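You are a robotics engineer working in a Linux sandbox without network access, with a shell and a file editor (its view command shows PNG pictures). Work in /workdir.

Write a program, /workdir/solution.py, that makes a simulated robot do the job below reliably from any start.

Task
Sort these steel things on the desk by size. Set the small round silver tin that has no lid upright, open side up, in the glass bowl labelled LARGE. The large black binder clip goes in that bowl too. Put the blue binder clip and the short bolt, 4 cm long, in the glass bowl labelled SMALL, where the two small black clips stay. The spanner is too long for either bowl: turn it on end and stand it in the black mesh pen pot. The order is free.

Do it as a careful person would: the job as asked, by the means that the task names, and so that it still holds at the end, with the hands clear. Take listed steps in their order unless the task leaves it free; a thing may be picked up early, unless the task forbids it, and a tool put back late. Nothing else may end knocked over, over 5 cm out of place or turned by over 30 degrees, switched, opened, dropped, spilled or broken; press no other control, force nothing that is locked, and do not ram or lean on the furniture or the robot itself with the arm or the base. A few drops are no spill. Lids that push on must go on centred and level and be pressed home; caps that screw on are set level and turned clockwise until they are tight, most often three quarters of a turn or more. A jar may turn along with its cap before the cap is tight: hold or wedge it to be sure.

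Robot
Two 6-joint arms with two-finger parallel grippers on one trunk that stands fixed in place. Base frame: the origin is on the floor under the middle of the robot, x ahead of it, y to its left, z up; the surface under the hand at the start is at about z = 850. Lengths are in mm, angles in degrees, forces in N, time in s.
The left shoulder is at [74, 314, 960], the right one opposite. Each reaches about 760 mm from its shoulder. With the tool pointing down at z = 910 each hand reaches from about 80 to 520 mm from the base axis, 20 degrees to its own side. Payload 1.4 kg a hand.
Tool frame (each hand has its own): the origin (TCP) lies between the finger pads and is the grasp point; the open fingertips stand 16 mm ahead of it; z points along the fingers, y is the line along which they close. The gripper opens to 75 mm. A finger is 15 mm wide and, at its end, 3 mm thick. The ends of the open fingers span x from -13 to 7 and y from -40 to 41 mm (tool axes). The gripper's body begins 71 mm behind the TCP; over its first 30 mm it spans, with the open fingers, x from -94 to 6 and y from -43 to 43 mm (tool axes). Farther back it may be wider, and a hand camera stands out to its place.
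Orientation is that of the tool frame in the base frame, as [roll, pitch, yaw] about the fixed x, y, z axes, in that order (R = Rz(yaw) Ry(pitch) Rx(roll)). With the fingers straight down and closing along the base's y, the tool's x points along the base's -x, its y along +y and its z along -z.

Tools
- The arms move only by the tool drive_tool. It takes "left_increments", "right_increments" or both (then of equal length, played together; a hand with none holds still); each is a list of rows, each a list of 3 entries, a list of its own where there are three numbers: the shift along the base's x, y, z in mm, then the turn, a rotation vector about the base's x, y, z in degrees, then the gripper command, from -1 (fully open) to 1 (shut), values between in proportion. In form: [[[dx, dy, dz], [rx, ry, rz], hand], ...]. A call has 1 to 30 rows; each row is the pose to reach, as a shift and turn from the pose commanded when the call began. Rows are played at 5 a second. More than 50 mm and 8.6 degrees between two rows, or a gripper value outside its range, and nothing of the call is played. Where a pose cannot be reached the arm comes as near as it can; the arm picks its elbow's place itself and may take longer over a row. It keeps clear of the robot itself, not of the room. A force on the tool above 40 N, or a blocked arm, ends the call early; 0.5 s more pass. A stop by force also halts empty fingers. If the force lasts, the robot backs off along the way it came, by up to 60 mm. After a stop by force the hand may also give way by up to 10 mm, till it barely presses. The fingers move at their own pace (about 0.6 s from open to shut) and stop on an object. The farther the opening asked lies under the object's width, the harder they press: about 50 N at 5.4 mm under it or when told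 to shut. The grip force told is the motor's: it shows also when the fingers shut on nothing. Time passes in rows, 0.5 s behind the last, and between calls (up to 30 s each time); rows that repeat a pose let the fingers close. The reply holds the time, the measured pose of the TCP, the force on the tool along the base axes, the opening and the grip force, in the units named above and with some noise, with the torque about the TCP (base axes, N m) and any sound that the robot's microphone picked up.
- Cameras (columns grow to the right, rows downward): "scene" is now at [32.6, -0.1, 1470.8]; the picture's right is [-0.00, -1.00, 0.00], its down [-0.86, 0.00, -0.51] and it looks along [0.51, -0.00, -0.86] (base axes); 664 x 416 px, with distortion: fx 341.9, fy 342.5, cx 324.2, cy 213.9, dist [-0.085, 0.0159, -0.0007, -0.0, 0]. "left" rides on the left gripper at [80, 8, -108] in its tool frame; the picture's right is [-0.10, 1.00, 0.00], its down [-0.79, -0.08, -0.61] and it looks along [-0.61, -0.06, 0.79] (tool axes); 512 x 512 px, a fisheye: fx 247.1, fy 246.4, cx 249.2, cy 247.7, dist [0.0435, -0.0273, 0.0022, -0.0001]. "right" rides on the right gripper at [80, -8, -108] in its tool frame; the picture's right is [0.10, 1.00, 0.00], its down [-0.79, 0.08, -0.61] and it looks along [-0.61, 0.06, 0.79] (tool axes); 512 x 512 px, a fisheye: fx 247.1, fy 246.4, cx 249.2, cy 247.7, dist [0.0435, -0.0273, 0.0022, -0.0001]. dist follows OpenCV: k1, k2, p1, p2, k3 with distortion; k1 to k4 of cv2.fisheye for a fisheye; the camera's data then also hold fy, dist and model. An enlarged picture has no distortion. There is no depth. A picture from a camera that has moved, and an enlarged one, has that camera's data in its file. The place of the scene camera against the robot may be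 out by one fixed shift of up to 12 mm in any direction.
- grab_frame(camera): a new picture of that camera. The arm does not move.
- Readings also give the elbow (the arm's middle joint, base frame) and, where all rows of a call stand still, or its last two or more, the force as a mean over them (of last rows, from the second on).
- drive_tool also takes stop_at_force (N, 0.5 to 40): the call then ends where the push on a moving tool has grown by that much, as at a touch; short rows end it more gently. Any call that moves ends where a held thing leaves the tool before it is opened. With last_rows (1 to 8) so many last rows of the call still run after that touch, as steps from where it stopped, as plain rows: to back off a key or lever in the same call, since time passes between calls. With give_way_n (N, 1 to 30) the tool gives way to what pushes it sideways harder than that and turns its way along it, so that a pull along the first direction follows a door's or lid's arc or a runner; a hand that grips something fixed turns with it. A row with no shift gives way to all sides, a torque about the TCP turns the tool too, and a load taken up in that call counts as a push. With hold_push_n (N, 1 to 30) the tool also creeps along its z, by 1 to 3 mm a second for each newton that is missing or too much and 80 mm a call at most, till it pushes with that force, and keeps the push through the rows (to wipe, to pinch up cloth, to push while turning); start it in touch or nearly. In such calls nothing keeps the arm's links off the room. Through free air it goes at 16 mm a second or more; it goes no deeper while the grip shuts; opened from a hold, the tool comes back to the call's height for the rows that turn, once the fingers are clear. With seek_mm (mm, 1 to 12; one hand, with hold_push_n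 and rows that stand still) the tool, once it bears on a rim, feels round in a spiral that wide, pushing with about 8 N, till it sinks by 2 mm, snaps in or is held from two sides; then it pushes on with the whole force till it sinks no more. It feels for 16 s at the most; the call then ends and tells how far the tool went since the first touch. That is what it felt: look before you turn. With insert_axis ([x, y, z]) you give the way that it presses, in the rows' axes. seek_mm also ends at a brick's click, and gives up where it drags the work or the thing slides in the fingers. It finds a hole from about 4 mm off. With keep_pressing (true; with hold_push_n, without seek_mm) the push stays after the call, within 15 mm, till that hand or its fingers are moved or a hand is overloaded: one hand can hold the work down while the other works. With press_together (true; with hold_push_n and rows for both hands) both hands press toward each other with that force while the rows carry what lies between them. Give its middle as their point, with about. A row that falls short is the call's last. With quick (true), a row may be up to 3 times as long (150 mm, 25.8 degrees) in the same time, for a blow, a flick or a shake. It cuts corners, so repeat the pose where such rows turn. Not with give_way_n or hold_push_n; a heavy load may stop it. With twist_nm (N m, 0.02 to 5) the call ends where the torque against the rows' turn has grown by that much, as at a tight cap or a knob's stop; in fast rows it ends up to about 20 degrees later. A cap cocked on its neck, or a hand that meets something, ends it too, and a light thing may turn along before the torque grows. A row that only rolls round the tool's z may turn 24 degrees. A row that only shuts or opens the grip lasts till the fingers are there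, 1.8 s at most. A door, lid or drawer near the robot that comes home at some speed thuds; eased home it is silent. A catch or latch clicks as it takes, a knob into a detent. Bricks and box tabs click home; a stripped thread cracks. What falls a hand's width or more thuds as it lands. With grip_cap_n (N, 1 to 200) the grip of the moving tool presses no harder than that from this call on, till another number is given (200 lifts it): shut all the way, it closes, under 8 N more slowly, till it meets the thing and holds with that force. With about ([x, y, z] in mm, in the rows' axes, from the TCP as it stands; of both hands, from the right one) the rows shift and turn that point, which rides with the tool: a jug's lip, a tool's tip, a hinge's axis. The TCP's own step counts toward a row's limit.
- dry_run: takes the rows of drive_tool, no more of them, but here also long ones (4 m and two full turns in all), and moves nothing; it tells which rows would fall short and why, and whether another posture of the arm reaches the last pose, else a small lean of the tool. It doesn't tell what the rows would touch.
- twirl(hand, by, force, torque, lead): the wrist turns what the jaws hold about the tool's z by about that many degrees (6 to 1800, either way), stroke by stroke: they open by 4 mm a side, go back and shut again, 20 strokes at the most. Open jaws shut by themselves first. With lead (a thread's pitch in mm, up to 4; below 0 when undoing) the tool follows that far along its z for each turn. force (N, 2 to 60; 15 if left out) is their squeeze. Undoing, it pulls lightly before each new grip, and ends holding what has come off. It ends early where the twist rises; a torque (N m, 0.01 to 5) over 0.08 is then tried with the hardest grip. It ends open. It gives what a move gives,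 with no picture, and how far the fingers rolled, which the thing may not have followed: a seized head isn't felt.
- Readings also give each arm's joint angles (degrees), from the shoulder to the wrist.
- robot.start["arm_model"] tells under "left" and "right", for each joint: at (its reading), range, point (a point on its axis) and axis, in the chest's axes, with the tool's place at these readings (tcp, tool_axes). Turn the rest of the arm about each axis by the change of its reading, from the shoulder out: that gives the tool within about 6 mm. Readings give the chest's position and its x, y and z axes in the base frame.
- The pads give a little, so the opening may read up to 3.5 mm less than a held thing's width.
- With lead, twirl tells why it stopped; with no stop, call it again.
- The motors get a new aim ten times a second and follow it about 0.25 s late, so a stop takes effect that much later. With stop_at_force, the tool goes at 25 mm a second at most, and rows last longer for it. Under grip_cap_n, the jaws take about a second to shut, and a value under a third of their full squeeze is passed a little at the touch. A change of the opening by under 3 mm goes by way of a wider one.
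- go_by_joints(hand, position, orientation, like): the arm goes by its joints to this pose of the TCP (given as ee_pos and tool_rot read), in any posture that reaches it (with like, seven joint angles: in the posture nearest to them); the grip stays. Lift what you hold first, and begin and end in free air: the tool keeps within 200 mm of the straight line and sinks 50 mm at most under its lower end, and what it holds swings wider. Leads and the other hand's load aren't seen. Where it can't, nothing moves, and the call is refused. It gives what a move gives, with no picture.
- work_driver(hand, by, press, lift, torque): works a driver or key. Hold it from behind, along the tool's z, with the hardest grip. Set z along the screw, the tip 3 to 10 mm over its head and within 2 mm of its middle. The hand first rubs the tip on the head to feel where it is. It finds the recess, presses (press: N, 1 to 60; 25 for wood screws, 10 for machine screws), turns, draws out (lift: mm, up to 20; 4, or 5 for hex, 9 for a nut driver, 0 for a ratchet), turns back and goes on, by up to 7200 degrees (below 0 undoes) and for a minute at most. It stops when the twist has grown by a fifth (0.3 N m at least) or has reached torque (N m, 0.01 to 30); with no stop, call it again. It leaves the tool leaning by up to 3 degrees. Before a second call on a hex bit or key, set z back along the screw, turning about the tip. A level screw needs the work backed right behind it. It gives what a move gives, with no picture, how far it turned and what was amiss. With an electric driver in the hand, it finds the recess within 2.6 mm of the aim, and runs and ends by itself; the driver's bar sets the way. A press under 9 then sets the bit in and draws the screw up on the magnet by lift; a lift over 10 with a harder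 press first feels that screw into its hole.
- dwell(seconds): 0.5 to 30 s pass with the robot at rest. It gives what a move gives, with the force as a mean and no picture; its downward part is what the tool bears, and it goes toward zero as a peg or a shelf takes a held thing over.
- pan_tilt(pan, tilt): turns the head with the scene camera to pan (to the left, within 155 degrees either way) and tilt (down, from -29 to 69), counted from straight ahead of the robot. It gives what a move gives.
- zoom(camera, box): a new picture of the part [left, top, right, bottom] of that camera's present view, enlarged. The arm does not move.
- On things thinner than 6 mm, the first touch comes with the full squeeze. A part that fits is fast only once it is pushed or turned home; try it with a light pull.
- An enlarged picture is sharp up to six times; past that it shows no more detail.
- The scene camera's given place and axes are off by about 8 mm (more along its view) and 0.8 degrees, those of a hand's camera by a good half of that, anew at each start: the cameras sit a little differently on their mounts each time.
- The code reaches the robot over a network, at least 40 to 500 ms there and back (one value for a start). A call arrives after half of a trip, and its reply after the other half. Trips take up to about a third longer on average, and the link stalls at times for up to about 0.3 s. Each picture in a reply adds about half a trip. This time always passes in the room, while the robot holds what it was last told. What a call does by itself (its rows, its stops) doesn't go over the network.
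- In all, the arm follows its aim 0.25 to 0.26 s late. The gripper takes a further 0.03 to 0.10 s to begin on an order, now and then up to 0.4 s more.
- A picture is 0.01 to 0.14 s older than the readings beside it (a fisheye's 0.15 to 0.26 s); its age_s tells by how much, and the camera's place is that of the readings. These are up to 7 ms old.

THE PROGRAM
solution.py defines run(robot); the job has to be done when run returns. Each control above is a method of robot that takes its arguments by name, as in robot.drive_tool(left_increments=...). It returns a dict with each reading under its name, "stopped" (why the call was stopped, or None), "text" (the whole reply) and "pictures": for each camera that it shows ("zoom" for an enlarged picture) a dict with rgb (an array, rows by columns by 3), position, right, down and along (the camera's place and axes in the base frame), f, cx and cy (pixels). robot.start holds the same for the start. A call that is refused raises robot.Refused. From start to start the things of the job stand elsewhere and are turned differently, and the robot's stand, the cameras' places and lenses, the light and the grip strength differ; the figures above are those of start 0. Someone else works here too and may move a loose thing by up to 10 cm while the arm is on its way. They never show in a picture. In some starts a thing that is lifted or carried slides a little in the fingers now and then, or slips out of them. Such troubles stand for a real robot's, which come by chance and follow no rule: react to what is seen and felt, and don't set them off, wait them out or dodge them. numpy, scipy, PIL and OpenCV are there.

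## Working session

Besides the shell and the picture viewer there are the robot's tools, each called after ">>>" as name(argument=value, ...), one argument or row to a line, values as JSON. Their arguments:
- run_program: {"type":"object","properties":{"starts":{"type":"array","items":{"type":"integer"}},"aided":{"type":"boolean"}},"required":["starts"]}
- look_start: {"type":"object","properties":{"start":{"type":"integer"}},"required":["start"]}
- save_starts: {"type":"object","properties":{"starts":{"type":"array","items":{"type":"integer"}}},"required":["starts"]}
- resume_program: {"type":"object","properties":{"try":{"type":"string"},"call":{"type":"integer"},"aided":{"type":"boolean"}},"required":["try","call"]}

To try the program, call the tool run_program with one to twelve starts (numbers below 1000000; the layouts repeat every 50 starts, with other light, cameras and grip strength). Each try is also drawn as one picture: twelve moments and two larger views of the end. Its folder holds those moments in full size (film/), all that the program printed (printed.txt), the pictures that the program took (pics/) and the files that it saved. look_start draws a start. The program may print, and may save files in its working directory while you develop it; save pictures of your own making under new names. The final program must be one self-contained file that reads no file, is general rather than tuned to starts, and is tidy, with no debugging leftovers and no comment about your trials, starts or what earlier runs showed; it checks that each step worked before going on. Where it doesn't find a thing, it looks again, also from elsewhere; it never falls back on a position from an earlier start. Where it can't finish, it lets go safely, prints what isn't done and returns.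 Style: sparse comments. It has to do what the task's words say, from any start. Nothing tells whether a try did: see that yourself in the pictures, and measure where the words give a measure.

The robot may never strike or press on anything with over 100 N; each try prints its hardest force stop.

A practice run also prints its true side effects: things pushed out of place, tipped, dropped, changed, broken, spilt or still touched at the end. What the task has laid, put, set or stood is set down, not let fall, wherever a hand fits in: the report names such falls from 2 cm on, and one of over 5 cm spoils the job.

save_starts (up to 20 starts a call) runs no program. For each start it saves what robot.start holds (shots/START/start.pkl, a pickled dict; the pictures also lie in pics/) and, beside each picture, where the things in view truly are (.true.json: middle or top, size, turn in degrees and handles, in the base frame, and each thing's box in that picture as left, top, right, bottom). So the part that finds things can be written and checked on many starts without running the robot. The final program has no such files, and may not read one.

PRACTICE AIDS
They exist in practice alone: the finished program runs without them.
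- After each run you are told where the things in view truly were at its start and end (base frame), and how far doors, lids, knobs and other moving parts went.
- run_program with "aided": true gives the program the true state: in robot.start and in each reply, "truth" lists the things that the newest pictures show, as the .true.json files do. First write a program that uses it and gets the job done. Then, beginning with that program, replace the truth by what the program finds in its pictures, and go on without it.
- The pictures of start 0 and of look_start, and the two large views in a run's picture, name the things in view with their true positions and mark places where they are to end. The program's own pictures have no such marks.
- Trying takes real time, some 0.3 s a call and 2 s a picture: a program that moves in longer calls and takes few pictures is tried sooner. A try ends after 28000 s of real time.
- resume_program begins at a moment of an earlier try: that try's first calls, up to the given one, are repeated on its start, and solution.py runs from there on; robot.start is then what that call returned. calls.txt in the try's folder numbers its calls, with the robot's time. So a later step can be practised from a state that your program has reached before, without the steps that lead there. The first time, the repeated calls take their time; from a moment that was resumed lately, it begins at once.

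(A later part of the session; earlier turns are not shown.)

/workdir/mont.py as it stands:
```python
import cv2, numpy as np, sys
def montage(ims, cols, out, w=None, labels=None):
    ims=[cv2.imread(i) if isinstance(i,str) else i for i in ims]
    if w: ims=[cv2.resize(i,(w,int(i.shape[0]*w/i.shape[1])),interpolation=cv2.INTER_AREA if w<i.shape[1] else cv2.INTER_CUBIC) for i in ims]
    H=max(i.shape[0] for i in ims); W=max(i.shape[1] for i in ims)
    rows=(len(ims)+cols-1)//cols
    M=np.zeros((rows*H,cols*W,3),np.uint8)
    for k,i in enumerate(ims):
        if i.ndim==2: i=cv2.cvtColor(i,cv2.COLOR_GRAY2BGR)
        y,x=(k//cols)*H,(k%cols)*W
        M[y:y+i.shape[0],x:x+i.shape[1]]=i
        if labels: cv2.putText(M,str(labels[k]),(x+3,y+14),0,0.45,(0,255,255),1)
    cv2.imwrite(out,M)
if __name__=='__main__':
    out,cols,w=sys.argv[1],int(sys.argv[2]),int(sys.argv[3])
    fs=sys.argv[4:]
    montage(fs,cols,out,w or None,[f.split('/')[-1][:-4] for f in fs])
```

>>> run_program(
  starts=[424,425,426,427,428,429,430,431,432,433,434,435],
)

```text
start 424: the program ran to its end; ended at 589 s after 366 calls; force stops 0; side effects: none; picture: runs/039_start424/film.png
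truly, at the start (base frame, mm): silver disc tin middle [555.0, 229.0, 859.0], turned -19.0 degrees; LARGE bowl top [609.0, 106.0, 856.0], turned 93.0 degrees; large binder clip middle [495.0, 94.0, 857.0], turned 75.0 degrees; glass bowl middle [609.0, 106.0, 878.0], turned 93.0 degrees; blue binder clip middle [485.0, -285.0, 854.0], turned -124.0 degrees; glass bowl middle [606.0, -227.0, 878.0], turned 93.0 degrees; small bolt middle [502.0, -224.0, 856.0], turned -38.0 degrees; spanner middle [495.0, -44.0, 854.0], turned -110.0 degrees; pen pot middle [621.0, -80.0, 899.0], turned -88.0 degrees; blue binder clip jaw middle [485.0, -285.0, 856.0], turned to -0.0 degrees (shut 0.0, open 38.0); blue binder clip lever middle [499.0, -295.0, 855.0], turned to -0.0 degrees (shut 0.0, open 160.0); large binder clip lever middle [468.0, 101.0, 857.0], turned to -0.0 degrees (shut 0.0, open 160.0); large binder clip lever middle [468.0, 101.0, 852.0], turned to -0.0 degrees (shut 0.0, open 160.0); large binder clip jaw middle [494.0, 94.0, 860.0], turned to -0.0 degrees (shut 0.0, open 38.0); pick-up magnet middle [740.0, 320.0, 872.0], turned -90.0 degrees; kitchen scale tare button middle [764.0, 395.0, 869.0], slid to -0.0 (shut 0.0, open 2.0)
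truly, at the end (base frame, mm): silver disc tin middle [618.0, 101.0, 865.0], turned -35.0 degrees; LARGE bowl top [610.0, 107.0, 856.0], turned 90.0 degrees; large binder clip middle [635.0, 117.0, 878.0], turned 112.0 degrees; glass bowl middle [610.0, 107.0, 878.0], turned 90.0 degrees; blue binder clip middle [632.0, -236.0, 863.0], turned -108.0 degrees; glass bowl middle [609.0, -230.0, 878.0], turned 96.0 degrees; small bolt middle [605.0, -252.0, 862.0], turned -13.0 degrees; spanner middle [703.0, -98.0, 926.0], turned -154.0 degrees; pen pot middle [687.0, -107.0, 899.0], turned -85.0 degrees
truly, parts that move: blue binder clip jaw turns from 0 (shut) to 38 (open) degrees: -0 at the start, -0 to -0 on the way, -0 at the end; blue binder clip lever turns from 0 (shut) to 160 (open) degrees: -0 at the start, -0 to -0 on the way, -0 at the end; large binder clip lever turns from 0 (shut) to 160 (open) degrees: -0 at the start, -0 to -0 on the way, -0 at the end; large binder clip lever turns from 0 (shut) to 160 (open) degrees: -0 at the start, -0 to -0 on the way, -0 at the end; large binder clip jaw turns from 0 (shut) to 38 (open) degrees: -0 at the start, -0 to -0 on the way, -0 at the end; kitchen scale tare button slides from 0 (shut) to 2 (open) mm: -0 at the start, -0 to -0 on the way, -0 at the end; blue binder clip lever turns from 0 (shut) to 160 (open) degrees: -0 at the start, -0 to -0 on the way, -0 at the end; blue binder clip lever turns from 0 (shut) to 160 (open) degrees: -0 at the start, -0 to -0 on the way, 0 at the end

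start 425: the program ran to its end; ended at 612 s after 426 calls; force stops 0; side effects: none; picture: runs/039_start425/film.png
truly, at the start (base frame, mm): silver disc tin middle [535.0, 452.0, 859.0], turned -102.0 degrees; LARGE bowl top [587.0, 304.0, 856.0], turned -173.0 degrees; large binder clip middle [473.0, 263.0, 857.0], turned -35.0 degrees; glass bowl middle [587.0, 304.0, 878.0], turned -173.0 degrees; blue binder clip middle [393.0, -291.0, 854.0], turned -100.0 degrees; glass bowl middle [550.0, -99.0, 878.0], turned 71.0 degrees; small bolt middle [401.0, -186.0, 856.0], turned -74.0 degrees; spanner middle [424.0, -3.0, 854.0], turned -102.0 degrees; pen pot middle [535.0, 54.0, 899.0], turned -143.0 degrees; blue binder clip jaw middle [393.0, -291.0, 856.0], turned to -0.0 degrees (shut 0.0, open 38.0); blue binder clip lever middle [409.0, -294.0, 855.0], turned to -0.0 degrees (shut 0.0, open 160.0); blue binder clip lever middle [409.0, -294.0, 852.0], turned to -0.0 degrees (shut 0.0, open 160.0); large binder clip jaw middle [473.0, 264.0, 860.0], turned to -0.0 degrees (shut 0.0, open 38.0); large binder clip lever middle [489.0, 286.0, 857.0], turned to -0.0 degrees (shut 0.0, open 160.0); large binder clip lever middle [489.0, 286.0, 852.0], turned to -0.0 degrees (shut 0.0, open 160.0); small binder clip jaw middle [553.0, -95.0, 862.0], turned to -0.0 degrees (shut 0.0, open 38.0)
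truly, at the end (base frame, mm): silver disc tin middle [598.0, 303.0, 865.0], turned -140.0 degrees; LARGE bowl top [587.0, 305.0, 856.0], turned -173.0 degrees; glass bowl middle [587.0, 305.0, 878.0], turned -173.0 degrees; blue binder clip middle [571.0, -102.0, 862.0], turned -158.0 degrees; glass bowl middle [551.0, -100.0, 878.0], turned 72.0 degrees; small bolt middle [540.0, -110.0, 861.0], turned 128.0 degrees; spanner middle [551.0, 81.0, 939.0], turned -115.0 degrees; pen pot middle [535.0, 54.0, 899.0], turned -143.0 degrees; large binder clip jaw middle [572.0, 320.0, 871.0], turned to -0.0 degrees (shut 0.0, open 38.0); pick-up magnet middle [640.0, 470.0, 872.0], turned -90.0 degrees; usb stick middle [650.0, -500.0, 854.0], turned -65.0 degrees; large binder clip lever middle [591.0, 310.0, 888.0], turned to -0.0 degrees (shut 0.0, open 160.0); large binder clip lever middle [594.0, 308.0, 884.0], turned to 0.0 degrees (shut 0.0, open 160.0); kitchen scale tare button middle [664.0, 545.0, 869.0], slid to -0.0 (shut 0.0, open 2.0); foam screen wiper middle [680.0, -420.0, 865.0]
truly, parts that move: blue binder clip jaw turns from 0 (shut) to 38 (open) degrees: -0 at the start, -0 to -0 on the way, -0 at the end; blue binder clip lever turns from 0 (shut) to 160 (open) degrees: -0 at the start, -0 to -0 on the way, -0 at the end; blue binder clip lever turns from 0 (shut) to 160 (open) degrees: -0 at the start, -0 to -0 on the way, -0 at the end; large binder clip jaw turns from 0 (shut) to 38 (open) degrees: -0 at the start, -0 to -0 on the way, -0 at the end; large binder clip lever turns from 0 (shut) to 160 (open) degrees: -0 at the start, -0 to -0 on the way, -0 at the end; large binder clip lever turns from 0 (shut) to 160 (open) degrees: -0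 at the start, -0 to -0 on the way, -0 at the end; small binder clip jaw turns from 0 (shut) to 38 (open) degrees: -0 at the start, -0 to -0 on the way, -0 at the end; large binder clip lever turns from 0 (shut) to 160 (open) degrees: -0 at the start, -0 to -0 on the way, -0 at the end
Looking again: the spanner could not be pinned down.

start 426: the program ran to its end; ended at 623 s after 376 calls; force stops 0; side effects: none; picture: runs/039_start426/film.png
truly, at the start (base frame, mm): silver disc tin middle [577.0, 241.0, 859.0], turned 12.0 degrees; LARGE bowl top [552.0, 140.0, 856.0], turned 97.0 degrees; large binder clip middle [365.0, 174.0, 857.0], turned 172.0 degrees; glass bowl middle [552.0, 140.0, 878.0], turned 97.0 degrees; glass bowl middle [550.0, -180.0, 878.0], turned -90.0 degrees; small bolt middle [468.0, -108.0, 856.0], turned 59.0 degrees; spanner middle [424.0, 34.0, 854.0], turned 179.0 degrees; pen pot middle [551.0, -71.0, 899.0], turned 95.0 degrees; blue binder clip jaw middle [474.0, -237.0, 856.0], turned to -0.0 degrees (shut 0.0, open 38.0); large binder clip jaw middle [364.0, 173.0, 860.0], turned to -0.0 degrees (shut 0.0, open 38.0); large binder clip lever middle [360.0, 146.0, 857.0], turned to -0.0 degrees (shut 0.0, open 160.0); large binder clip lever middle [360.0, 146.0, 852.0], turned to -0.0 degrees (shut 0.0, open 160.0); small binder clip jaw middle [570.0, -194.0, 867.0], turned to -0.0 degrees (shut 0.0, open 38.0); pick-up magnet middle [640.0, 370.0, 872.0], turned -90.0 degrees; kitchen scale tare button middle [664.0, 445.0, 869.0], slid to -0.0 (shut 0.0, open 2.0); foam screen wiper middle [680.0, -520.0, 865.0]
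truly, at the end (base frame, mm): silver disc tin middle [563.0, 146.0, 865.0], turned 91.0 degrees; LARGE bowl top [552.0, 140.0, 856.0], turned 97.0 degrees; glass bowl middle [552.0, 140.0, 878.0], turned 97.0 degrees; blue binder clip middle [565.0, -164.0, 861.0], turned 175.0 degrees; glass bowl middle [550.0, -180.0, 878.0], turned -90.0 degrees; small bolt middle [545.0, -177.0, 860.0], turned 66.0 degrees; spanner middle [546.0, -87.0, 926.0], turned 75.0 degrees; pen pot middle [551.0, -71.0, 899.0], turned 95.0 degrees; pick-up magnet middle [640.0, 370.0, 872.0], turned -90.0 degrees; usb stick middle [650.0, -600.0, 854.0], turned -65.0 degrees; foam screen wiper middle [680.0, -520.0, 865.0]
truly, parts that move: blue binder clip jaw turns from 0 (shut) to 38 (open) degrees: -0 at the start, -0 to -0 on the way, -0 at the end; large binder clip jaw turns from 0 (shut) to 38 (open) degrees: -0 at the start, -0 to -0 on the way, -0 at the end; large binder clip lever turns from 0 (shut) to 160 (open) degrees: -0 at the start, -0 to -0 on the way, -0 at the end; large binder clip lever turns from 0 (shut) to 160 (open) degrees: -0 at the start, -0 to -0 on the way, -0 at the end; small binder clip jaw turns from 0 (shut) to 38 (open) degrees: -0 at the start, -0 to -0 on the way, -0 at the end; kitchen scale tare button slides from 0 (shut) to 2 (open) mm: -0 at the start, -0 to -0 on the way, -0 at the end; blue binder clip lever turns from 0 (shut) to 160 (open) degrees: -0 at the start, -0 to -0 on the way, -0 at the end; blue binder clip lever turns from 0 (shut) to 160 (open) degrees: -0 at the start, -0 to -0 on the way, 0 at the end

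start 427: the program ran to its end; ended at 527 s after 390 calls; force stops 0; side effects: none; picture: runs/039_start427/film.png
truly, at the start (base frame, mm): silver disc tin middle [586.0, 334.0, 859.0], turned -163.0 degrees; LARGE bowl top [574.0, 77.0, 856.0], turned -90.0 degrees; large binder clip middle [469.0, 218.0, 857.0], turned -39.0 degrees; glass bowl middle [574.0, 77.0, 878.0], turned -90.0 degrees; glass bowl middle [581.0, -196.0, 878.0], turned -2.0 degrees; small bolt middle [503.0, -171.0, 856.0], turned 76.0 degrees; spanner middle [444.0, -13.0, 854.0], turned 96.0 degrees; pen pot middle [620.0, -48.0, 899.0], turned 118.0 degrees; large binder clip lever middle [487.0, 240.0, 857.0], turned to -0.0 degrees (shut 0.0, open 160.0); large binder clip jaw middle [470.0, 219.0, 860.0], turned to -0.0 degrees (shut 0.0, open 38.0); large binder clip lever middle [487.0, 240.0, 852.0], turned to -0.0 degrees (shut 0.0, open 160.0); small binder clip jaw middle [586.0, -197.0, 862.0], turned to -0.0 degrees (shut 0.0, open 38.0); blue binder clip jaw middle [618.0, -303.0, 856.0], turned to -0.0 degrees (shut 0.0, open 38.0); small binder clip jaw middle [595.0, -177.0, 867.0], turned to -0.0 degrees (shut 0.0, open 38.0); pick-up magnet middle [690.0, 370.0, 872.0], turned -90.0 degrees; kitchen scale tare button middle [714.0, 445.0, 869.0], slid to -0.0 (shut 0.0, open 2.0)
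truly, at the end (base frame, mm): silver disc tin middle [583.0, 69.0, 865.0], turned -152.0 degrees; LARGE bowl top [574.0, 77.0, 856.0], turned -90.0 degrees; large binder clip middle [569.0, 95.0, 867.0], turned -143.0 degrees; glass bowl middle [574.0, 77.0, 878.0], turned -90.0 degrees; blue binder clip middle [598.0, -197.0, 862.0], turned -133.0 degrees; glass bowl middle [582.0, -196.0, 878.0], turned 1.0 degrees; small bolt middle [581.0, -201.0, 861.0], turned -32.0 degrees; spanner middle [613.0, 10.0, 862.0], turned -150.0 degrees; pen pot middle [619.0, -51.0, 899.0], turned 119.0 degrees; pick-up magnet middle [690.0, 370.0, 872.0], turned -90.0 degrees; usb stick middle [700.0, -600.0, 854.0], turned -65.0 degrees
truly, parts that move: large binder clip lever turns from 0 (shut) to 160 (open) degrees: -0 at the start, -0 to -0 on the way, -0 at the end; large binder clip jaw turns from 0 (shut) to 38 (open) degrees: -0 at the start, -0 to -0 on the way, -0 at the end; large binder clip lever turns from 0 (shut) to 160 (open) degrees: -0 at the start, -0 to -0 on the way, 0 at the end; small binder clip jaw turns from 0 (shut) to 38 (open) degrees: -0 at the start, -0 to -0 on the way, -0 at the end; blue binder clip jaw turns from 0 (shut) to 38 (open) degrees: -0 at the start, -0 to -0 on the way, -0 at the end; small binder clip jaw turns from 0 (shut) to 38 (open) degrees: -0 at the start, -0 to -0 on the way, -0 at the end; kitchen scale tare button slides from 0 (shut) to 2 (open) mm: -0 at the start, -0 to -0 on the way, -0 at the end; blue binder clip lever turns from 0 (shut) to 160 (open) degrees: -0 at the start, -0 to -0 on the way, -0 at the end
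Looking again: the bolt is not where it was.

start 428: the program ran to its end; ended at 512 s after 369 calls; force stops 0; side effects: none; picture: runs/039_start428/film.png
truly, at the start (base frame, mm): silver disc tin middle [419.0, 329.0, 859.0], turned 11.0 degrees; LARGE bowl top [555.0, 288.0, 856.0], turned 48.0 degrees; large binder clip middle [474.0, 101.0, 857.0], turned 89.0 degrees; glass bowl middle [555.0, 288.0, 878.0], turned 48.0 degrees; blue binder clip middle [427.0, -275.0, 854.0], turned 153.0 degrees; glass bowl middle [532.0, -103.0, 878.0], turned -156.0 degrees; small bolt middle [548.0, -230.0, 856.0], turned 155.0 degrees; spanner middle [400.0, 121.0, 854.0], turned 96.0 degrees; pen pot middle [574.0, 121.0, 899.0], turned 82.0 degrees; blue binder clip lever middle [420.0, -290.0, 855.0], turned to -0.0 degrees (shut 0.0, open 160.0); blue binder clip lever middle [420.0, -290.0, 852.0], turned to -0.0 degrees (shut 0.0, open 160.0); blue binder clip jaw middle [427.0, -275.0, 856.0], turned to -0.0 degrees (shut 0.0, open 38.0); small binder clip jaw middle [528.0, -127.0, 867.0], turned to -0.0 degrees (shut 0.0, open 38.0); foam screen wiper middle [680.0, -470.0, 865.0]; usb stick middle [650.0, -550.0, 854.0], turned -65.0 degrees; pick-up magnet middle [640.0, 420.0, 872.0], turned -90.0 degrees
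truly, at the end (base frame, mm): silver disc tin middle [560.0, 277.0, 865.0], turned -18.0 degrees; LARGE bowl top [555.0, 288.0, 856.0], turned 48.0 degrees; large binder clip middle [555.0, 306.0, 867.0], turned -169.0 degrees; glass bowl middle [555.0, 288.0, 878.0], turned 48.0 degrees; glass bowl middle [532.0, -103.0, 878.0], turned -156.0 degrees; small bolt middle [532.0, -83.0, 861.0], turned -178.0 degrees; spanner middle [613.0, 181.0, 926.0], turned 109.0 degrees; pen pot middle [608.0, 198.0, 899.0], turned 81.0 degrees; large binder clip jaw middle [555.0, 308.0, 871.0], turned to -0.0 degrees (shut 0.0, open 38.0); large binder clip lever middle [559.0, 287.0, 888.0], turned to -0.0 degrees (shut 0.0, open 160.0); large binder clip lever middle [559.0, 284.0, 884.0], turned to 0.0 degrees (shut 0.0, open 160.0); pick-up magnet middle [640.0, 420.0, 872.0], turned -90.0 degrees; usb stick middle [650.0, -550.0, 854.0], turned -65.0 degrees; foam screen wiper middle [680.0, -470.0, 865.0]
truly, parts that move: blue binder clip lever turns from 0 (shut) to 160 (open) degrees: -0 at the start, -0 to -0 on the way, -0 at the end; blue binder clip lever turns from 0 (shut) to 160 (open) degrees: -0 at the start, -0 to -0 on the way, -0 at the end; blue binder clip jaw turns from 0 (shut) to 38 (open) degrees: -0 at the start, -0 to -0 on the way, -0 at the end; small binder clip jaw turns from 0 (shut) to 38 (open) degrees: -0 at the start, -0 to -0 on the way, -0 at the end; large binder clip lever turns from 0 (shut) to 160 (open) degrees: -0 at the start, -0 to -0 on the way, -0 at the end; kitchen scale tare button slides from 0 (shut) to 2 (open) mm: -0 at the start, -0 to -0 on the way, -0 at the end; large binder clip jaw turns from 0 (shut) to 38 (open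) degrees: -0 at the start, -0 to -0 on the way, -0 at the end; large binder clip lever turns from 0 (shut) to 160 (open) degrees: -0 at the start, -0 to -0 on the way, -0 at the end

start 429: the program ran to its end; ended at 542 s after 369 calls; force stops 0; side effects: none; picture: runs/039_start429/film.png
truly, at the start (base frame, mm): silver disc tin middle [631.0, 367.0, 859.0], turned 172.0 degrees; LARGE bowl top [590.0, 203.0, 856.0], turned 31.0 degrees; large binder clip middle [465.0, 321.0, 857.0], turned -13.0 degrees; glass bowl middle [590.0, 203.0, 878.0], turned 31.0 degrees; blue binder clip middle [547.0, -234.0, 854.0], turned 162.0 degrees; glass bowl middle [596.0, -152.0, 878.0], turned -86.0 degrees; small bolt middle [498.0, -170.0, 856.0], turned -81.0 degrees; spanner middle [460.0, 47.0, 854.0], turned 103.0 degrees; pen pot middle [551.0, 54.0, 899.0], turned -5.0 degrees; blue binder clip lever middle [542.0, -251.0, 855.0], turned to -0.0 degrees (shut 0.0, open 160.0); blue binder clip jaw middle [547.0, -235.0, 856.0], turned to -0.0 degrees (shut 0.0, open 38.0); small binder clip jaw middle [617.0, -165.0, 867.0], turned to -0.0 degrees (shut 0.0, open 38.0); large binder clip lever middle [471.0, 349.0, 857.0], turned to -0.0 degrees (shut 0.0, open 160.0); large binder clip jaw middle [465.0, 322.0, 860.0], turned to -0.0 degrees (shut 0.0, open 38.0); usb stick middle [700.0, -500.0, 854.0], turned -65.0 degrees; pick-up magnet middle [690.0, 470.0, 872.0], turned -90.0 degrees
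truly, at the end (base frame, mm): silver disc tin middle [602.0, 204.0, 865.0], turned 167.0 degrees; LARGE bowl top [590.0, 203.0, 856.0], turned 31.0 degrees; large binder clip middle [569.0, 197.0, 867.0], turned -74.0 degrees; glass bowl middle [590.0, 203.0, 878.0], turned 31.0 degrees; glass bowl middle [596.0, -149.0, 878.0], turned -90.0 degrees; small bolt middle [604.0, -149.0, 862.0], turned -158.0 degrees; spanner middle [566.0, 81.0, 938.0], turned -115.0 degrees; pen pot middle [551.0, 54.0, 899.0], turned -5.0 degrees; pick-up magnet middle [690.0, 470.0, 872.0], turned -90.0 degrees
truly, parts that move: blue binder clip lever turns from 0 (shut) to 160 (open) degrees: -0 at the start, -0 to -0 on the way, -0 at the end; blue binder clip jaw turns from 0 (shut) to 38 (open) degrees: -0 at the start, -0 to -0 on the way, -0 at the end; small binder clip jaw turns from 0 (shut) to 38 (open) degrees: -0 at the start, -0 to -0 on the way, -0 at the end; large binder clip lever turns from 0 (shut) to 160 (open) degrees: -0 at the start, -0 to -0 on the way, -0 at the end; large binder clip jaw turns from 0 (shut) to 38 (open) degrees: -0 at the start, -0 to -0 on the way, -0 at the end; blue binder clip lever turns from 0 (shut) to 160 (open) degrees: -0 at the start, -0 to -0 on the way, -0 at the end; blue binder clip lever turns from 0 (shut) to 160 (open) degrees: -0 at the start, -0 to -0 on the way, 0 at the end; large binder clip lever turns from 0 (shut) to 160 (open) degrees: -0 at the start, -0 to -0 on the way, -0 at the end

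start 430: the program ran to its end; ended at 516 s after 380 calls; force stops 0; side effects: none; picture: runs/039_start430/film.png
truly, at the start (base frame, mm): silver disc tin middle [465.0, 261.0, 859.0], turned 127.0 degrees; LARGE bowl top [641.0, 289.0, 856.0], turned -142.0 degrees; large binder clip middle [516.0, 190.0, 857.0], turned -81.0 degrees; glass bowl middle [641.0, 289.0, 878.0], turned -142.0 degrees; glass bowl middle [606.0, -257.0, 878.0], turned 75.0 degrees; small bolt middle [567.0, -141.0, 856.0], turned -174.0 degrees; spanner middle [438.0, 4.0, 854.0], turned 89.0 degrees; pen pot middle [631.0, 34.0, 899.0], turned -180.0 degrees; blue binder clip lever middle [455.0, -253.0, 855.0], turned to -0.0 degrees (shut 0.0, open 160.0); blue binder clip lever middle [455.0, -253.0, 852.0], turned to -0.0 degrees (shut 0.0, open 160.0); blue binder clip jaw middle [466.0, -241.0, 856.0], turned to -0.0 degrees (shut 0.0, open 38.0); large binder clip jaw middle [517.0, 191.0, 860.0], turned to -0.0 degrees (shut 0.0, open 38.0); large binder clip lever middle [544.0, 195.0, 857.0], turned to -0.0 degrees (shut 0.0, open 160.0); large binder clip lever middle [544.0, 195.0, 852.0], turned to -0.0 degrees (shut 0.0, open 160.0); small binder clip jaw middle [608.0, -253.0, 862.0], turned to -0.0 degrees (shut 0.0, open 38.0); foam screen wiper middle [730.0, -470.0, 865.0]
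truly, at the end (base frame, mm): silver disc tin middle [651.0, 296.0, 865.0], turned -143.0 degrees; glass bowl middle [641.0, 289.0, 878.0], turned -142.0 degrees; glass bowl middle [606.0, -257.0, 878.0], turned 75.0 degrees; small bolt middle [619.0, -248.0, 861.0], turned 116.0 degrees; spanner middle [637.0, 18.0, 926.0], turned 112.0 degrees; pen pot middle [631.0, 34.0, 899.0], turned -179.0 degrees; blue binder clip jaw middle [605.0, -278.0, 862.0], turned to -0.0 degrees (shut 0.0, open 38.0); usb stick middle [700.0, -550.0, 854.0], turned -65.0 degrees; pick-up magnet middle [690.0, 420.0, 872.0], turned -90.0 degrees
truly, parts that move: blue binder clip lever turns from 0 (shut) to 160 (open) degrees: -0 at the start, -0 to -0 on the way, -0 at the end; blue binder clip lever turns from 0 (shut) to 160 (open) degrees: -0 at the start, -0 to -0 on the way, -0 at the end; blue binder clip jaw turns from 0 (shut) to 38 (open) degrees: -0 at the start, -0 to -0 on the way, -0 at the end; large binder clip jaw turns from 0 (shut) to 38 (open) degrees: -0 at the start, -0 to -0 on the way, -0 at the end; large binder clip lever turns from 0 (shut) to 160 (open) degrees: -0 at the start, -0 to -0 on the way, -0 at the end; large binder clip lever turns from 0 (shut) to 160 (open) degrees: -0 at the start, -0 to -0 on the way, -0 at the end; small binder clip jaw turns from 0 (shut) to 38 (open) degrees: -0 at the start, -0 to -0 on the way, -0 at the end; large binder clip lever turns from 0 (shut) to 160 (open) degrees: -0 at the start, -0 to -0 on the way, -0 at the end

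start 431: the program ran to its end; ended at 562 s after 354 calls; force stops 0; side effects: none; picture: runs/039_start431/film.png
truly, at the start (base frame, mm): silver disc tin middle [450.0, 267.0, 859.0], turned -106.0 degrees; LARGE bowl top [593.0, 268.0, 856.0], turned -63.0 degrees; large binder clip middle [449.0, 186.0, 857.0], turned -18.0 degrees; glass bowl middle [593.0, 268.0, 878.0], turned -63.0 degrees; blue binder clip middle [364.0, -258.0, 854.0], turned 67.0 degrees; glass bowl middle [560.0, -191.0, 878.0], turned 74.0 degrees; small bolt middle [429.0, -245.0, 856.0], turned 87.0 degrees; spanner middle [378.0, 59.0, 854.0], turned 73.0 degrees; pen pot middle [533.0, 95.0, 899.0], turned 158.0 degrees; blue binder clip jaw middle [363.0, -258.0, 856.0], turned to -0.0 degrees (shut 0.0, open 38.0); blue binder clip lever middle [348.0, -251.0, 854.0], turned to -0.0 degrees (shut 0.0, open 160.0); blue binder clip lever middle [348.0, -251.0, 851.0], turned to -0.0 degrees (shut 0.0, open 160.0); small binder clip jaw middle [562.0, -187.0, 862.0], turned to -0.0 degrees (shut 0.0, open 38.0); foam screen wiper middle [680.0, -470.0, 865.0]; usb stick middle [650.0, -550.0, 854.0], turned -65.0 degrees; pick-up magnet middle [640.0, 420.0, 872.0], turned -90.0 degrees
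truly, at the end (base frame, mm): silver disc tin middle [597.0, 257.0, 865.0], turned -38.0 degrees; LARGE bowl top [593.0, 268.0, 856.0], turned -63.0 degrees; glass bowl middle [593.0, 268.0, 878.0], turned -63.0 degrees; glass bowl middle [561.0, -193.0, 878.0], turned 76.0 degrees; small bolt middle [560.0, -213.0, 861.0], turned -2.0 degrees; spanner middle [544.0, 80.0, 927.0], turned -62.0 degrees; pen pot middle [533.0, 95.0, 899.0], turned 158.0 degrees; pick-up magnet middle [640.0, 420.0, 872.0], turned -90.0 degrees; usb stick middle [650.0, -550.0, 854.0], turned -65.0 degrees; kitchen scale tare button middle [664.0, 495.0, 869.0], slid to -0.0 (shut 0.0, open 2.0); large binder clip jaw middle [592.0, 289.0, 871.0], turned to -0.0 degrees (shut 0.0, open 38.0); large binder clip lever middle [590.0, 267.0, 888.0], turned to -0.0 degrees (shut 0.0, open 160.0); large binder clip lever middle [590.0, 264.0, 884.0], turned to 0.0 degrees (shut 0.0, open 160.0); foam screen wiper middle [680.0, -470.0, 865.0]
truly, parts that move: blue binder clip jaw turns from 0 (shut) to 38 (open) degrees: -0 at the start, -0 to -0 on the way, -0 at the end; blue binder clip lever turns from 0 (shut) to 160 (open) degrees: -0 at the start, -0 to -0 on the way, -0 at the end; blue binder clip lever turns from 0 (shut) to 160 (open) degrees: -0 at the start, -0 to -0 on the way, -0 at the end; small binder clip jaw turns from 0 (shut) to 38 (open) degrees: -0 at the start, -0 to -0 on the way, -0 at the end; large binder clip lever turns from 0 (shut) to 160 (open) degrees: -0 at the start, -0 to -0 on the way, -0 at the end; large binder clip lever turns from 0 (shut) to 160 (open) degrees: -0 at the start, -0 to -0 on the way, -0 at the end; large binder clip lever turns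 from 0 (shut) to 160 (open) degrees: -0 at the start, -0 to -0 on the way, 0 at the end; large binder clip jaw turns from 0 (shut) to 38 (open) degrees: -0 at the start, -0 to -0 on the way, -0 at the end

start 432: the program ran to its end; ended at 593 s after 374 calls; force stops 0; side effects: none; picture: runs/039_start432/film.png
truly, at the start (base frame, mm): silver disc tin middle [450.0, 389.0, 859.0], turned 162.0 degrees; LARGE bowl top [661.0, 285.0, 856.0], turned -50.0 degrees; large binder clip middle [493.0, 154.0, 857.0], turned 83.0 degrees; glass bowl middle [661.0, 285.0, 878.0], turned -50.0 degrees; glass bowl middle [557.0, -207.0, 878.0], turned -7.0 degrees; small bolt middle [452.0, -169.0, 856.0], turned 26.0 degrees; spanner middle [451.0, -1.0, 854.0], turned 105.0 degrees; pen pot middle [572.0, 35.0, 899.0], turned 45.0 degrees; small binder clip jaw middle [573.0, -189.0, 867.0], turned to -0.0 degrees (shut 0.0, open 38.0); foam screen wiper middle [730.0, -470.0, 865.0]; usb stick middle [700.0, -550.0, 854.0], turned -65.0 degrees; pick-up magnet middle [690.0, 420.0, 872.0], turned -90.0 degrees; kitchen scale tare button middle [714.0, 495.0, 869.0], slid to -0.0 (shut 0.0, open 2.0); large binder clip lever middle [465.0, 158.0, 857.0], turned to -0.0 degrees (shut 0.0, open 160.0); large binder clip lever middle [465.0, 158.0, 852.0], turned to -0.0 degrees (shut 0.0, open 160.0); large binder clip jaw middle [492.0, 154.0, 860.0], turned to -0.0 degrees (shut 0.0, open 38.0)
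truly, at the end (base frame, mm): silver disc tin middle [669.0, 276.0, 865.0], turned 167.0 degrees; LARGE bowl top [661.0, 285.0, 856.0], turned -50.0 degrees; large binder clip middle [682.0, 294.0, 879.0], turned 124.0 degrees; glass bowl middle [661.0, 285.0, 878.0], turned -50.0 degrees; glass bowl middle [557.0, -212.0, 878.0], turned -9.0 degrees; small bolt middle [547.0, -231.0, 862.0], turned -32.0 degrees; spanner middle [587.0, 63.0, 940.0], turned -113.0 degrees; pen pot middle [572.0, 35.0, 899.0], turned 45.0 degrees
truly, parts that move: small binder clip jaw turns from 0 (shut) to 38 (open) degrees: -0 at the start, -0 to -0 on the way, -0 at the end; kitchen scale tare button slides from 0 (shut) to 2 (open) mm: -0 at the start, -0 to -0 on the way, -0 at the end; large binder clip lever turns from 0 (shut) to 160 (open) degrees: -0 at the start, -0 to -0 on the way, -0 at the end; large binder clip lever turns from 0 (shut) to 160 (open) degrees: -0 at the start, -0 to -0 on the way, 0 at the end; large binder clip jaw turns from 0 (shut) to 38 (open) degrees: -0 at the start, -0 to -0 on the way, -0 at the end; blue binder clip jaw turns from 0 (shut) to 38 (open) degrees: -0 at the start, -0 to -0 on the way, -0 at the end; blue binder clip lever turns from 0 (shut) to 160 (open) degrees: -0 at the start, -0 to -0 on the way, -0 at the end; blue binder clip lever turns from 0 (shut) to 160 (open) degrees: -0 at the start, -0 to -0 on the way, -0 at the end

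start 433: the program ran to its end; ended at 549 s after 400 calls; force stops 0; side effects: none; picture: runs/039_start433/film.png
truly, at the start (base frame, mm): silver disc tin middle [548.0, 400.0, 859.0], turned -59.0 degrees; LARGE bowl top [584.0, 232.0, 856.0], turned 106.0 degrees; large binder clip middle [528.0, 333.0, 857.0], turned 26.0 degrees; glass bowl middle [584.0, 232.0, 878.0], turned 106.0 degrees; blue binder clip middle [416.0, -238.0, 854.0], turned -116.0 degrees; glass bowl middle [612.0, -125.0, 878.0], turned -178.0 degrees; small bolt middle [461.0, -145.0, 856.0], turned -65.0 degrees; spanner middle [484.0, 7.0, 854.0], turned -90.0 degrees; pen pot middle [633.0, 48.0, 899.0], turned 88.0 degrees; blue binder clip jaw middle [416.0, -239.0, 856.0], turned to -0.0 degrees (shut 0.0, open 38.0); large binder clip jaw middle [527.0, 334.0, 860.0], turned to -0.0 degrees (shut 0.0, open 38.0); foam screen wiper middle [730.0, -420.0, 865.0]; usb stick middle [700.0, -500.0, 854.0], turned -65.0 degrees; pick-up magnet middle [690.0, 470.0, 872.0], turned -90.0 degrees
truly, at the end (base frame, mm): silver disc tin middle [594.0, 240.0, 865.0], turned -50.0 degrees; LARGE bowl top [585.0, 232.0, 856.0], turned 106.0 degrees; glass bowl middle [585.0, 232.0, 878.0], turned 106.0 degrees; blue binder clip middle [626.0, -122.0, 862.0], turned -72.0 degrees; glass bowl middle [612.0, -125.0, 878.0], turned -178.0 degrees; small bolt middle [612.0, -110.0, 862.0], turned 3.0 degrees; spanner middle [607.0, 45.0, 939.0], turned -4.0 degrees; pen pot middle [632.0, 48.0, 899.0], turned 88.0 degrees; pick-up magnet middle [690.0, 470.0, 872.0], turned -90.0 degrees; large binder clip jaw middle [580.0, 212.0, 871.0], turned to -0.0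 degrees (shut 0.0, open 38.0); usb stick middle [700.0, -500.0, 854.0], turned -65.0 degrees
truly, parts that move: blue binder clip jaw turns from 0 (shut) to 38 (open) degrees: -0 at the start, -0 to -0 on the way, -0 at the end; large binder clip jaw turns from 0 (shut) to 38 (open) degrees: -0 at the start, -0 to -0 on the way, -0 at the end; large binder clip lever turns from 0 (shut) to 160 (open) degrees: -0 at the start, -0 to -0 on the way, -0 at the end; blue binder clip lever turns from 0 (shut) to 160 (open) degrees: -0 at the start, -0 to -0 on the way, -0 at the end; blue binder clip lever turns from 0 (shut) to 160 (open) degrees: -0 at the start, -0 to -0 on the way, -0 at the end; large binder clip lever turns from 0 (shut) to 160 (open) degrees: -0 at the start, -0 to -0 on the way, -0 at the end; large binder clip lever turns from 0 (shut) to 160 (open) degrees: -0 at the start, -0 to -0 on the way, -0 at the end; kitchen scale tare button slides from 0 (shut) to 2 (open) mm: -0 at the start, -0 to -0 on the way, -0 at the end
Looking again: the left arm stopped: stopped in row 15 (left hand): the held thing left the tool; the commanded pose is now the measured one.

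start 434: the program ran to its end; ended at 582 s after 389 calls; force stops 0; side effects: none; picture: runs/039_start434/film.png
truly, at the start (base frame, mm): silver disc tin middle [609.0, 259.0, 859.0], turned 3.0 degrees; LARGE bowl top [600.0, 120.0, 856.0], turned -90.0 degrees; large binder clip middle [504.0, 211.0, 857.0], turned -53.0 degrees; glass bowl middle [600.0, 120.0, 878.0], turned -90.0 degrees; glass bowl middle [583.0, -237.0, 878.0], turned 34.0 degrees; small bolt middle [473.0, -282.0, 856.0], turned 55.0 degrees; spanner middle [491.0, 2.0, 854.0], turned -70.0 degrees; pen pot middle [605.0, 0.0, 899.0], turned -111.0 degrees; large binder clip jaw middle [505.0, 212.0, 860.0], turned to -0.0 degrees (shut 0.0, open 38.0); large binder clip lever middle [527.0, 228.0, 857.0], turned to -0.0 degrees (shut 0.0, open 160.0); large binder clip lever middle [526.0, 228.0, 852.0], turned to -0.0 degrees (shut 0.0, open 160.0); pick-up magnet middle [690.0, 370.0, 872.0], turned -90.0 degrees; kitchen scale tare button middle [714.0, 445.0, 869.0], slid to -0.0 (shut 0.0, open 2.0); foam screen wiper middle [730.0, -520.0, 865.0]; usb stick middle [700.0, -600.0, 854.0], turned -65.0 degrees; kitchen scale middle [800.0, 500.0, 859.0], turned -90.0 degrees
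truly, at the end (base frame, mm): silver disc tin middle [612.0, 116.0, 865.0], turned -24.0 degrees; LARGE bowl top [600.0, 120.0, 856.0], turned -90.0 degrees; large binder clip middle [582.0, 111.0, 867.0], turned -75.0 degrees; glass bowl middle [600.0, 120.0, 878.0], turned -90.0 degrees; glass bowl middle [583.0, -237.0, 878.0], turned 34.0 degrees; small bolt middle [572.0, -232.0, 862.0], turned 75.0 degrees; spanner middle [612.0, 17.0, 927.0], turned 79.0 degrees; pen pot middle [605.0, 0.0, 899.0], turned -111.0 degrees; blue binder clip jaw middle [592.0, -256.0, 864.0], turned to -0.0 degrees (shut 0.0, open 38.0)
truly, parts that move: large binder clip jaw turns from 0 (shut) to 38 (open) degrees: -0 at the start, -0 to -0 on the way, -0 at the end; large binder clip lever turns from 0 (shut) to 160 (open) degrees: -0 at the start, -0 to -0 on the way, -0 at the end; large binder clip lever turns from 0 (shut) to 160 (open) degrees: -0 at the start, -0 to -0 on the way, -0 at the end; kitchen scale tare button slides from 0 (shut) to 2 (open) mm: -0 at the start, -0 to -0 on the way, -0 at the end; blue binder clip lever turns from 0 (shut) to 160 (open) degrees: -0 at the start, -0 to -0 on the way, -0 at the end; blue binder clip jaw turns from 0 (shut) to 38 (open) degrees: -0 at the start, -0 to -0 on the way, -0 at the end; blue binder clip lever turns from 0 (shut) to 160 (open) degrees: -0 at the start, -0 to -0 on the way, -0 at the end; bend of the ribbon cable turns from -80 (shut) to 80 (open) degrees: 0 at the start, 0 to 0 on the way, 0 at the end

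start 435: the program ran to its end; ended at 602 s after 377 calls; force stops 0; side effects: none; picture: runs/039_start435/film.png
truly, at the start (base frame, mm): silver disc tin middle [517.0, 213.0, 859.0], turned 165.0 degrees; LARGE bowl top [633.0, 197.0, 856.0], turned -93.0 degrees; large binder clip middle [439.0, 256.0, 857.0], turned 94.0 degrees; glass bowl middle [633.0, 197.0, 878.0], turned -93.0 degrees; glass bowl middle [627.0, -285.0, 878.0], turned 92.0 degrees; small bolt middle [432.0, -257.0, 856.0], turned 16.0 degrees; spanner middle [466.0, 55.0, 854.0], turned 115.0 degrees; pen pot middle [588.0, -23.0, 899.0], turned 55.0 degrees; large binder clip lever middle [411.0, 254.0, 857.0], turned to -0.0 degrees (shut 0.0, open 160.0); large binder clip lever middle [411.0, 254.0, 852.0], turned to -0.0 degrees (shut 0.0, open 160.0); large binder clip jaw middle [438.0, 256.0, 860.0], turned to -0.0 degrees (shut 0.0, open 38.0); blue binder clip jaw middle [465.0, -170.0, 856.0], turned to -0.0 degrees (shut 0.0, open 38.0); blue binder clip lever middle [479.0, -161.0, 855.0], turned to -0.0 degrees (shut 0.0, open 160.0); blue binder clip lever middle [478.0, -161.0, 852.0], turned to -0.0 degrees (shut 0.0, open 160.0); pick-up magnet middle [690.0, 370.0, 872.0], turned -90.0 degrees; foam screen wiper middle [730.0, -520.0, 865.0]
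truly, at the end (base frame, mm): silver disc tin middle [640.0, 206.0, 865.0], turned 107.0 degrees; glass bowl middle [633.0, 196.0, 878.0], turned -96.0 degrees; glass bowl middle [627.0, -285.0, 878.0], turned 92.0 degrees; spanner middle [594.0, -39.0, 926.0], turned 107.0 degrees; pen pot middle [588.0, -23.0, 899.0], turned 55.0 degrees
truly, parts that move: large binder clip lever turns from 0 (shut) to 160 (open) degrees: -0 at the start, -0 to -0 on the way, -0 at the end; large binder clip lever turns from 0 (shut) to 160 (open) degrees: -0 at the start, -0 to -0 on the way, -0 at the end; large binder clip jaw turns from 0 (shut) to 38 (open) degrees: -0 at the start, -0 to -0 on the way, -0 at the end; blue binder clip jaw turns from 0 (shut) to 38 (open) degrees: -0 at the start, -0 to -0 on the way, -0 at the end; blue binder clip lever turns from 0 (shut) to 160 (open) degrees: -0 at the start, -0 to -0 on the way, -0 at the end; blue binder clip lever turns from 0 (shut) to 160 (open) degrees: -0 at the start, -0 to -0 on the way, 0 at the end; kitchen scale tare button slides from 0 (shut) to 2 (open) mm: -0 at the start, -0 to -0 on the way, -0 at the end; blue binder clip lever turns from 0 (shut) to 160 (open) degrees: -0 at the start, -0 to -0 on the way, -0 at the end
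```

```bash
cd /workdir; cp solution.py final_039.py; rm -rf src_039; cp -r src src_039; tail -n 48 runs/039_start427/calls.txt | awk '{printf "%s:%s:%s ", $1,$2,$4}'; echo; ls runs/039_start427/pics | grep png | tail -n 16 | tr '\n' ' '; cd runs/039_start427/pics; fs=$(ls *.png | tail -n 8); python3 /workdir/mont.py /workdir/v/a.png 4 400 $fs
```

```text
343:470.2:dwell 344:470.2:grab_frame 345:472.1:drive_tool 346:473.1:drive_tool 347:474.0:drive_tool 348:475.1:drive_tool 349:476.1:drive_tool 350:476.8:drive_tool 351:477.6:drive_tool 352:478.3:drive_tool 353:479.1:drive_tool 354:479.9:drive_tool 355:482.2:drive_tool 356:484.6:drive_tool 357:488.3:drive_tool 358:493.7:drive_tool 359:494.7:dwell 360:494.8:grab_frame 361:494.9:zoom 362:495.7:drive_tool 363:496.8:dwell 364:496.8:grab_frame 365:497.0:zoom 366:498.2:drive_tool 367:499.2:drive_tool 368:500.2:drive_tool 369:501.1:drive_tool 370:502.1:drive_tool 371:503.4:drive_tool 372:504.4:drive_tool 373:505.5:drive_tool 374:506.3:drive_tool 375:507.0:drive_tool 376:507.8:drive_tool 377:508.6:drive_tool 378:509.3:drive_tool 379:510.1:drive_tool 380:510.9:drive_tool 381:511.6:drive_tool 382:512.4:drive_tool 383:513.1:drive_tool 384:514.1:drive_tool 385:516.7:drive_tool 386:518.2:drive_tool 387:520.0:drive_tool 388:525.0:drive_tool 389:527.2:drive_tool 390:527.2:zoom 
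366_right.png 369_zoom.png 370_zoom.png 371_zoom.png 372_zoom.png 373_zoom.png 374_zoom.png 375_zoom.png 381_right.png 382_zoom.png 385_right.png 402_right.png 403_zoom.png 406_right.png 407_zoom.png 433_zoom.png 
```

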